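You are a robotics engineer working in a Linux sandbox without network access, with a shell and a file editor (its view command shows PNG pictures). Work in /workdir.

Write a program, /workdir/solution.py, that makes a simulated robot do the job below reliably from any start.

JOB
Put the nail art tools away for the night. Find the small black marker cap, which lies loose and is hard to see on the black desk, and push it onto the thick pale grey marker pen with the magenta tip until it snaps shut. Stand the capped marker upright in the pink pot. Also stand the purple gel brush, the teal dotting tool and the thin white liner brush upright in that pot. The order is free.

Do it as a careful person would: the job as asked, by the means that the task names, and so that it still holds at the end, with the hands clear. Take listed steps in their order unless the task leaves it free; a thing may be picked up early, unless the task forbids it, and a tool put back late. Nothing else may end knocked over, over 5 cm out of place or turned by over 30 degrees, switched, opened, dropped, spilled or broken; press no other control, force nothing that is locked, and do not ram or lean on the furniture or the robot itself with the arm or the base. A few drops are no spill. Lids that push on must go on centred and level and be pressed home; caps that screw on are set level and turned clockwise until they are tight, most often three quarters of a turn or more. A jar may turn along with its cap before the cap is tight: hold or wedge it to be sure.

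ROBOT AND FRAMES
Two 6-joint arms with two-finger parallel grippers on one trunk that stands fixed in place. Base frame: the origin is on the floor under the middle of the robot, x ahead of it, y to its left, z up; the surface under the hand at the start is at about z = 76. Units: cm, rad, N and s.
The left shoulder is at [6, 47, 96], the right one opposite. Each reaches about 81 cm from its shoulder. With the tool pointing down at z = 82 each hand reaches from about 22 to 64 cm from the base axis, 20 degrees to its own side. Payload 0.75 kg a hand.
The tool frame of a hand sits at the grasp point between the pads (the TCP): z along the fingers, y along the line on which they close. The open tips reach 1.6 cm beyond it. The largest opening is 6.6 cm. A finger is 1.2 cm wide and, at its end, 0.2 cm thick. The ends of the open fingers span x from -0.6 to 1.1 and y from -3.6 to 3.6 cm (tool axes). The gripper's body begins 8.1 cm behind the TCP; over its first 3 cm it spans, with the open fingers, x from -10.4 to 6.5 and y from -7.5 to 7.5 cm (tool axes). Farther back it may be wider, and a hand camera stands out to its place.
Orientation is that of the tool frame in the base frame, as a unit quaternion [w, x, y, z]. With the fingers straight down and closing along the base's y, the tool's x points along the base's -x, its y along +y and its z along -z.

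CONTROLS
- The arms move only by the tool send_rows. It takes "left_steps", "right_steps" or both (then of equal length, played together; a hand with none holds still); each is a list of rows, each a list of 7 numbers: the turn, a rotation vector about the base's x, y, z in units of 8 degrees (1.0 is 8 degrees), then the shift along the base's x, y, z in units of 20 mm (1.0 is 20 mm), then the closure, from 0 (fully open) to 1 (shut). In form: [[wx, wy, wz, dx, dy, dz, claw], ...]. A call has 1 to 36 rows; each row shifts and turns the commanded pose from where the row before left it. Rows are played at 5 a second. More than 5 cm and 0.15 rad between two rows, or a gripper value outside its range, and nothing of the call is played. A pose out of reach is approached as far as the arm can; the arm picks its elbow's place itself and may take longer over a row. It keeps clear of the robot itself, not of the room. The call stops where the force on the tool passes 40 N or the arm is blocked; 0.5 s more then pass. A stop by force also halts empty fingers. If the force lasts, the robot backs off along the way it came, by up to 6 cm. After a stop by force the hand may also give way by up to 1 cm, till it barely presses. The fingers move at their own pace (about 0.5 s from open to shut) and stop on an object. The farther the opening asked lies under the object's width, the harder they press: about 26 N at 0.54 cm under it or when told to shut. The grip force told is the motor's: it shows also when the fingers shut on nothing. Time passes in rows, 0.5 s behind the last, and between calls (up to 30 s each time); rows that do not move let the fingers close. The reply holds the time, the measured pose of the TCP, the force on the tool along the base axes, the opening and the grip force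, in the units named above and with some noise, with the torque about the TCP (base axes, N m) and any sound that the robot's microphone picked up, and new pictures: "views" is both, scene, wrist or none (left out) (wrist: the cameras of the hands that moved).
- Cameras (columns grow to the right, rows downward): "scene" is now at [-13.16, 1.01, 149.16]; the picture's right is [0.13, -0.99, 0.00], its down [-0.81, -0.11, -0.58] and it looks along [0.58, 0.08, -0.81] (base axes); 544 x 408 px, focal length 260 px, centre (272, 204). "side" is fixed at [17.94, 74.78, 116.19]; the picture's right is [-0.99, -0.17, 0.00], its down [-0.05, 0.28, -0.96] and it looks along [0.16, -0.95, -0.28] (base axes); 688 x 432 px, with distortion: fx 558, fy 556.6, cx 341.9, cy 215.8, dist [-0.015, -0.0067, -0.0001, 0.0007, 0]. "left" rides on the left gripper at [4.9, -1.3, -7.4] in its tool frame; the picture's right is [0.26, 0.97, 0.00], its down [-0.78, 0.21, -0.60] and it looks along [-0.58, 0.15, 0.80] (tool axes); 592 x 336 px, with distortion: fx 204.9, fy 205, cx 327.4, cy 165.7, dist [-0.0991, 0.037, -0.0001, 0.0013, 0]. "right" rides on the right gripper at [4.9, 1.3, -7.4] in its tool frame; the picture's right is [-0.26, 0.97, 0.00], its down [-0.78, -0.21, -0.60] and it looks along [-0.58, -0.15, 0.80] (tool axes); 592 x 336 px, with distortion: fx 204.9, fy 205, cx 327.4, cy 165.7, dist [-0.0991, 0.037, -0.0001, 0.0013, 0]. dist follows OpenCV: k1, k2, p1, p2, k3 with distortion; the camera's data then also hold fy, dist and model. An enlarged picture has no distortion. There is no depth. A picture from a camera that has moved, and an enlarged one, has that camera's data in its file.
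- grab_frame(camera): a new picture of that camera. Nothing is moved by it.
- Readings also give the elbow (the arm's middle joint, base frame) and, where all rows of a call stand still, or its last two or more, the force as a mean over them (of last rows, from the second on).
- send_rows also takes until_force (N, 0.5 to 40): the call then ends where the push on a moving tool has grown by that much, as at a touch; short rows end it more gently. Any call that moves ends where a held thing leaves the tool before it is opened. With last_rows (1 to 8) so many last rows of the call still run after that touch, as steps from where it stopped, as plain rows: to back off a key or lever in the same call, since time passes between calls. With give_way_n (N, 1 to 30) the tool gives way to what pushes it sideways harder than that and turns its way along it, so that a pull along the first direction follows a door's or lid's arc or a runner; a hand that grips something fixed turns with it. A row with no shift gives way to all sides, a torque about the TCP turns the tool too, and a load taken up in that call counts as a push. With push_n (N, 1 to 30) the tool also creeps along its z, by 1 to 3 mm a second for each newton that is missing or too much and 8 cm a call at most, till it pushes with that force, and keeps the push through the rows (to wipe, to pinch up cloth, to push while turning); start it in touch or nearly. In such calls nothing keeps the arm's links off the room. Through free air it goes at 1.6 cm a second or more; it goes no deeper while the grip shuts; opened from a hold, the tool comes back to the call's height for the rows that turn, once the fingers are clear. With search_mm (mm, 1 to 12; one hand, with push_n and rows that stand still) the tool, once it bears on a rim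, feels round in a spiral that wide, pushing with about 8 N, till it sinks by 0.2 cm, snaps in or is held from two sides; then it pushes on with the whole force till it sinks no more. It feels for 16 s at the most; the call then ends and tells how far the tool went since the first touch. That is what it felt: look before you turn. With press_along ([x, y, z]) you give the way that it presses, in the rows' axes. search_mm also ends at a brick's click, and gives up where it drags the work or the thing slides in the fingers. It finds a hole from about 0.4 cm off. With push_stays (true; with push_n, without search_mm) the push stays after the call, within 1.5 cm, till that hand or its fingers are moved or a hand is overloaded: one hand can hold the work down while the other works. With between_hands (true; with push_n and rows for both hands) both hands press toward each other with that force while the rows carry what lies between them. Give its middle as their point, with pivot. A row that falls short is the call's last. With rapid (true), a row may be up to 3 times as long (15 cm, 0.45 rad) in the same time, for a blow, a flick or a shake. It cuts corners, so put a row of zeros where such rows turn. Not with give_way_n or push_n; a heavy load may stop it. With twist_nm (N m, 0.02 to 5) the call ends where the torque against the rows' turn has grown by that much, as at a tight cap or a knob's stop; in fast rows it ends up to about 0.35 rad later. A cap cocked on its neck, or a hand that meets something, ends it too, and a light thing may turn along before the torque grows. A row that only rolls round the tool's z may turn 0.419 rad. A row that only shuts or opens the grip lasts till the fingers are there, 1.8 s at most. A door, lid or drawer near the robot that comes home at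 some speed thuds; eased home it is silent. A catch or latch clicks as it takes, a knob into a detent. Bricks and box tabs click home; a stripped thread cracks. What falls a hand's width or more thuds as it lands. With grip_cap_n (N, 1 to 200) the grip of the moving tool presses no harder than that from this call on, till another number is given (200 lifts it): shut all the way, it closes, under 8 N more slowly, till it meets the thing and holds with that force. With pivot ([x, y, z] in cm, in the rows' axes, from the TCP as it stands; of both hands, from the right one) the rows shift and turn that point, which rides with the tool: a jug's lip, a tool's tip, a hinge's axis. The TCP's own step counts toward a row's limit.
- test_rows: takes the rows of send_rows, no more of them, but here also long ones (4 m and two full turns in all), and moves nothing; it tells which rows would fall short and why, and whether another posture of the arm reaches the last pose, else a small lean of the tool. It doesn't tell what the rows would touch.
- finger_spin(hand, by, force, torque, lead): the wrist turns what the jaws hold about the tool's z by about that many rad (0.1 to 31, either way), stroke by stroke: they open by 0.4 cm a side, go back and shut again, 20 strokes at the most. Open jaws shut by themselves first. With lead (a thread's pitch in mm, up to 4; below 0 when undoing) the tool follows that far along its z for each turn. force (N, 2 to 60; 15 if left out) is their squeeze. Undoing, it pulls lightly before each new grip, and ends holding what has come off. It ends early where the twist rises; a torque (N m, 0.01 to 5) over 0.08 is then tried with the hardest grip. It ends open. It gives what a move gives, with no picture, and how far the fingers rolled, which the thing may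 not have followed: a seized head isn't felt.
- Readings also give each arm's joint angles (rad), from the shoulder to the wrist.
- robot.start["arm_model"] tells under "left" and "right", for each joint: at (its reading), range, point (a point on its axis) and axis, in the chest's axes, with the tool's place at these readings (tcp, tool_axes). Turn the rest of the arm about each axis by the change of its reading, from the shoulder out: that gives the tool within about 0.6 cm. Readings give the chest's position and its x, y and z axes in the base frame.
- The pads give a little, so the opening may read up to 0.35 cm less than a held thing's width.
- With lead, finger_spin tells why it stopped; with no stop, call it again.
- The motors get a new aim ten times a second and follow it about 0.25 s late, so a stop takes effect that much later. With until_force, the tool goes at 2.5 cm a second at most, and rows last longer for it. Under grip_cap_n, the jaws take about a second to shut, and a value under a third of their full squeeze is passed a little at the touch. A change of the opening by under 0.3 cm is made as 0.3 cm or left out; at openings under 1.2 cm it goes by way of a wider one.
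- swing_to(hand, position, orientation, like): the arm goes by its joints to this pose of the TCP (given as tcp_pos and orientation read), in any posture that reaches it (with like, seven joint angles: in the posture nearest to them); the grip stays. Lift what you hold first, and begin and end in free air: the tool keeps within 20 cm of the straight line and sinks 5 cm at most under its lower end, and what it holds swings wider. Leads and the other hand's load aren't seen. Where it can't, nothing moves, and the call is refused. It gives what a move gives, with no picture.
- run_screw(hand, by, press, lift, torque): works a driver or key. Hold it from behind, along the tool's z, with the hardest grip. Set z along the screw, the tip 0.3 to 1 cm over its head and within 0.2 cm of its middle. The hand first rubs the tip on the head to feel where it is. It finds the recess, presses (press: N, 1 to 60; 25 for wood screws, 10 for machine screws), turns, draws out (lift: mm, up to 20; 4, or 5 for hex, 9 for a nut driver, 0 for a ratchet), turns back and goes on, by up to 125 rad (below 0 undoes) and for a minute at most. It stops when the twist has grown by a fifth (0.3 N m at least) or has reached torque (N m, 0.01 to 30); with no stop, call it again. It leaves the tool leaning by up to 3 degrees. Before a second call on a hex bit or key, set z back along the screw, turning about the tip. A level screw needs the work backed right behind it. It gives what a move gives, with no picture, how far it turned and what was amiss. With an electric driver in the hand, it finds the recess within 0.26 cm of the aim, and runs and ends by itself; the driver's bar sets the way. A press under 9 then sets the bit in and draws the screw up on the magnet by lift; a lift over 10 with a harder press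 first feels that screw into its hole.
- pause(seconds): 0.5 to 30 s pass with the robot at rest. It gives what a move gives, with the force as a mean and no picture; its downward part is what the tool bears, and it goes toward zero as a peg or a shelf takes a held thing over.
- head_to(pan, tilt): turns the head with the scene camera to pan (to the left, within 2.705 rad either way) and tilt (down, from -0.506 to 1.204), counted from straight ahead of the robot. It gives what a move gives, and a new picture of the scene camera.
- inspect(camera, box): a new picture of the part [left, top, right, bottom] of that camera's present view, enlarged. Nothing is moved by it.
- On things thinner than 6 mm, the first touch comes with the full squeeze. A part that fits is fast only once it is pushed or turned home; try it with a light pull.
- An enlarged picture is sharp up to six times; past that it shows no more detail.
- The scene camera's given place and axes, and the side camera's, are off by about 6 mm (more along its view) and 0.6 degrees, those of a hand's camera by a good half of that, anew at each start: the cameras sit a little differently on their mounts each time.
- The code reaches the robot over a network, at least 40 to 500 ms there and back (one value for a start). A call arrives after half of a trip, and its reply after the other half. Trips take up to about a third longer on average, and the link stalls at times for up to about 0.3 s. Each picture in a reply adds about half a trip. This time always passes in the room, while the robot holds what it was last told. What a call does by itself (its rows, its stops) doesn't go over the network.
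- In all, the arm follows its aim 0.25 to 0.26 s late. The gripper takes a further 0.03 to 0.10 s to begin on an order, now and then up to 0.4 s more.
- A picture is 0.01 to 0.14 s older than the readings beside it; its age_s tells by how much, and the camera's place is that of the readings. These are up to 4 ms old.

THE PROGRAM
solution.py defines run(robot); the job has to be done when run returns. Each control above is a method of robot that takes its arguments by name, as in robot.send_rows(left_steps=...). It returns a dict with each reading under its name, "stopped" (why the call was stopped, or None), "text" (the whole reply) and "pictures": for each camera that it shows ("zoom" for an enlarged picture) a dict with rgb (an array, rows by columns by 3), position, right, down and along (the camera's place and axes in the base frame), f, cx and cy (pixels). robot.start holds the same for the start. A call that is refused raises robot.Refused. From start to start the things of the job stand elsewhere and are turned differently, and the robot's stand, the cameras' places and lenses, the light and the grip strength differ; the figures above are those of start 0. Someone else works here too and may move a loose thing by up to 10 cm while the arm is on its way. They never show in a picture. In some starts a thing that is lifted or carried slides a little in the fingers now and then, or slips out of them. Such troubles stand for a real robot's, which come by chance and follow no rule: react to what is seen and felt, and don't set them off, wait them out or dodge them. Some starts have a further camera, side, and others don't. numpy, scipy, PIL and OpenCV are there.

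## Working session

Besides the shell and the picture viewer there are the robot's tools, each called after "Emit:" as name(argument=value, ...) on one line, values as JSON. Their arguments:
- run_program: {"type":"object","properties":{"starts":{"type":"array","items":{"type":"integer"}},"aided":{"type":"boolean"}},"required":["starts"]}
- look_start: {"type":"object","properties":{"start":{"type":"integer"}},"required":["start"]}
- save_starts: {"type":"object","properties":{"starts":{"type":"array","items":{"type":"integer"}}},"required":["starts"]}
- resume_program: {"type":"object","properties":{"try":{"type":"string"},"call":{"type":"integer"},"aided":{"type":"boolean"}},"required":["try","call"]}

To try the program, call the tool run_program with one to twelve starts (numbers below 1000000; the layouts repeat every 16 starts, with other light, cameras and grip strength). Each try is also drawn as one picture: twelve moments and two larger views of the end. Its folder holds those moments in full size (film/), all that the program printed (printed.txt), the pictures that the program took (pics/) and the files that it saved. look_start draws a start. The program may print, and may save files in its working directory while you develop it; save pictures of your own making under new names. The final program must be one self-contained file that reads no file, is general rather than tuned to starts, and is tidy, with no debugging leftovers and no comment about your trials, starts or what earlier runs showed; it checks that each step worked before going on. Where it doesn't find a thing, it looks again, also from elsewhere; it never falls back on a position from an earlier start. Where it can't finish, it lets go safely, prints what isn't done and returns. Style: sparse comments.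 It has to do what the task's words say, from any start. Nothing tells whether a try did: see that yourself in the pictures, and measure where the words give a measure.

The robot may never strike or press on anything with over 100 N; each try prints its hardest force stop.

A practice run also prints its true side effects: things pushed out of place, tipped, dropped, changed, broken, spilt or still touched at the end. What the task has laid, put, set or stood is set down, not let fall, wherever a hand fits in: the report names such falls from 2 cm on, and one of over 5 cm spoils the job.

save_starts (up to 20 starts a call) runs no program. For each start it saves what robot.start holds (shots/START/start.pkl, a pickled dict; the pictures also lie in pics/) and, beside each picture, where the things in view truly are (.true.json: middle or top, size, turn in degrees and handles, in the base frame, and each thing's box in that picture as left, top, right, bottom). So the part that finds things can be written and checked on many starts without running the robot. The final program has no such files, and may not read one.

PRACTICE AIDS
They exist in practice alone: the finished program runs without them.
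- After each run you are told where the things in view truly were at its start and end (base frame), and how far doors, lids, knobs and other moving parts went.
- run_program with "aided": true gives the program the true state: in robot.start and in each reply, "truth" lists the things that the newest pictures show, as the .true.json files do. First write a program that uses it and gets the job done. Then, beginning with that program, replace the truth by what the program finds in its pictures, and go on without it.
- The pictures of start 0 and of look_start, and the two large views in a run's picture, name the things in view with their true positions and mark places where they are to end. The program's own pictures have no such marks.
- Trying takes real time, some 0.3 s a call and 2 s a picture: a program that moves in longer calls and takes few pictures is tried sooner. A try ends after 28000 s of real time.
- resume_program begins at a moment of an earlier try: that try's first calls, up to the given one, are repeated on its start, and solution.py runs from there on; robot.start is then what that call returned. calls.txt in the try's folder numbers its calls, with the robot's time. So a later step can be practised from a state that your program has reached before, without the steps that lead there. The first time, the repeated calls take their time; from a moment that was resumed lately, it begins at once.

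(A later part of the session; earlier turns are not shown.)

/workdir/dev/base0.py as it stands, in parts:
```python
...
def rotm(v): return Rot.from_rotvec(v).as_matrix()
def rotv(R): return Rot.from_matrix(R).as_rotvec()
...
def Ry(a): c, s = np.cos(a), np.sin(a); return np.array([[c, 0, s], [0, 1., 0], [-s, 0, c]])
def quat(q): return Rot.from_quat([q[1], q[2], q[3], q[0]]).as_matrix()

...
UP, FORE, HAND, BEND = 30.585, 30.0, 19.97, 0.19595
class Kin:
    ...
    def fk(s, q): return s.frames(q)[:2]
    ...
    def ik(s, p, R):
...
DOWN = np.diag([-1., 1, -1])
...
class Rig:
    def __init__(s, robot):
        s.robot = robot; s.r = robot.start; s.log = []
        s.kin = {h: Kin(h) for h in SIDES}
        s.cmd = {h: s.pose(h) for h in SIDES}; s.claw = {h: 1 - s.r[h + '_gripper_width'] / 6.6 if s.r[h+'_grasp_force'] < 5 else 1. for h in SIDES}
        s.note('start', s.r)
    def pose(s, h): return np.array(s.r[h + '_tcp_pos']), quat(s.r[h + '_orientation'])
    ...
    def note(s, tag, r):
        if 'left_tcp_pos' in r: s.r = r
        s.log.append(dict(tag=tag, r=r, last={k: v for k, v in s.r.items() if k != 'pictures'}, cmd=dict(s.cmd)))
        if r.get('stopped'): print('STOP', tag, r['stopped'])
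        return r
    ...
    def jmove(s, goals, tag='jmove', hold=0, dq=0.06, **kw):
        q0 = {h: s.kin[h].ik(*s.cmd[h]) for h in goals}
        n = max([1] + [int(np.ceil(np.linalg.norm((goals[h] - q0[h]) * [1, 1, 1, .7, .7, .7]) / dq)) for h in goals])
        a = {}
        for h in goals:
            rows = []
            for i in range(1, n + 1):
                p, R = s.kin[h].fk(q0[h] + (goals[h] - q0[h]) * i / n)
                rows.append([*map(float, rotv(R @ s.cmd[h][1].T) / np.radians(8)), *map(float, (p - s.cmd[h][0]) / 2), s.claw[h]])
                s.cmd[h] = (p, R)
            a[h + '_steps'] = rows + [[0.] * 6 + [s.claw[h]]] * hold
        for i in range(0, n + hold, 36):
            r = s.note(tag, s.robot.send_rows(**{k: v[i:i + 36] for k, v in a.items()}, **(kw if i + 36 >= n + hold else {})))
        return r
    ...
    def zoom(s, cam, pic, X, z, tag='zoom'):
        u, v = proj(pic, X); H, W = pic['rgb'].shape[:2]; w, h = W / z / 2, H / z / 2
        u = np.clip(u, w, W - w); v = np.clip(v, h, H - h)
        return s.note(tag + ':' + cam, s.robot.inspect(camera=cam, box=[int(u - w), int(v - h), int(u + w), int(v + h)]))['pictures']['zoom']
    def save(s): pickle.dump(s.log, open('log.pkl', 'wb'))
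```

View /workdir/v/a.png

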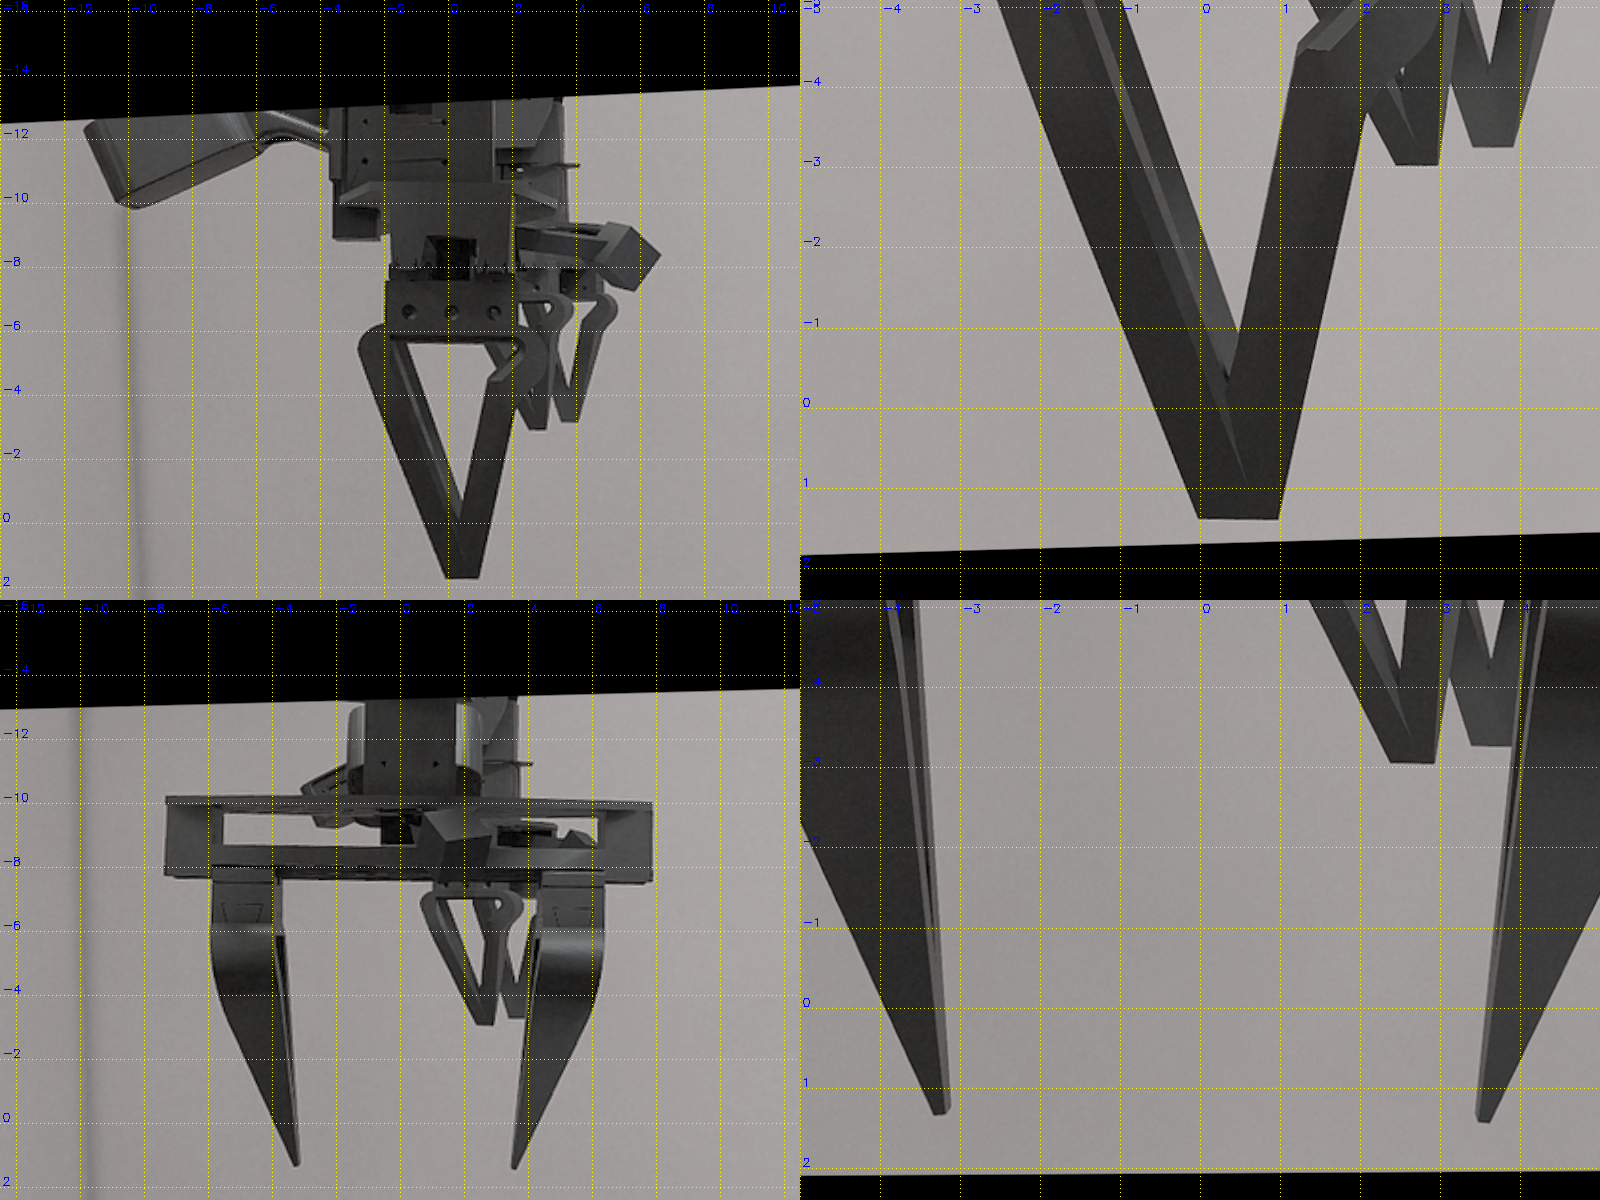

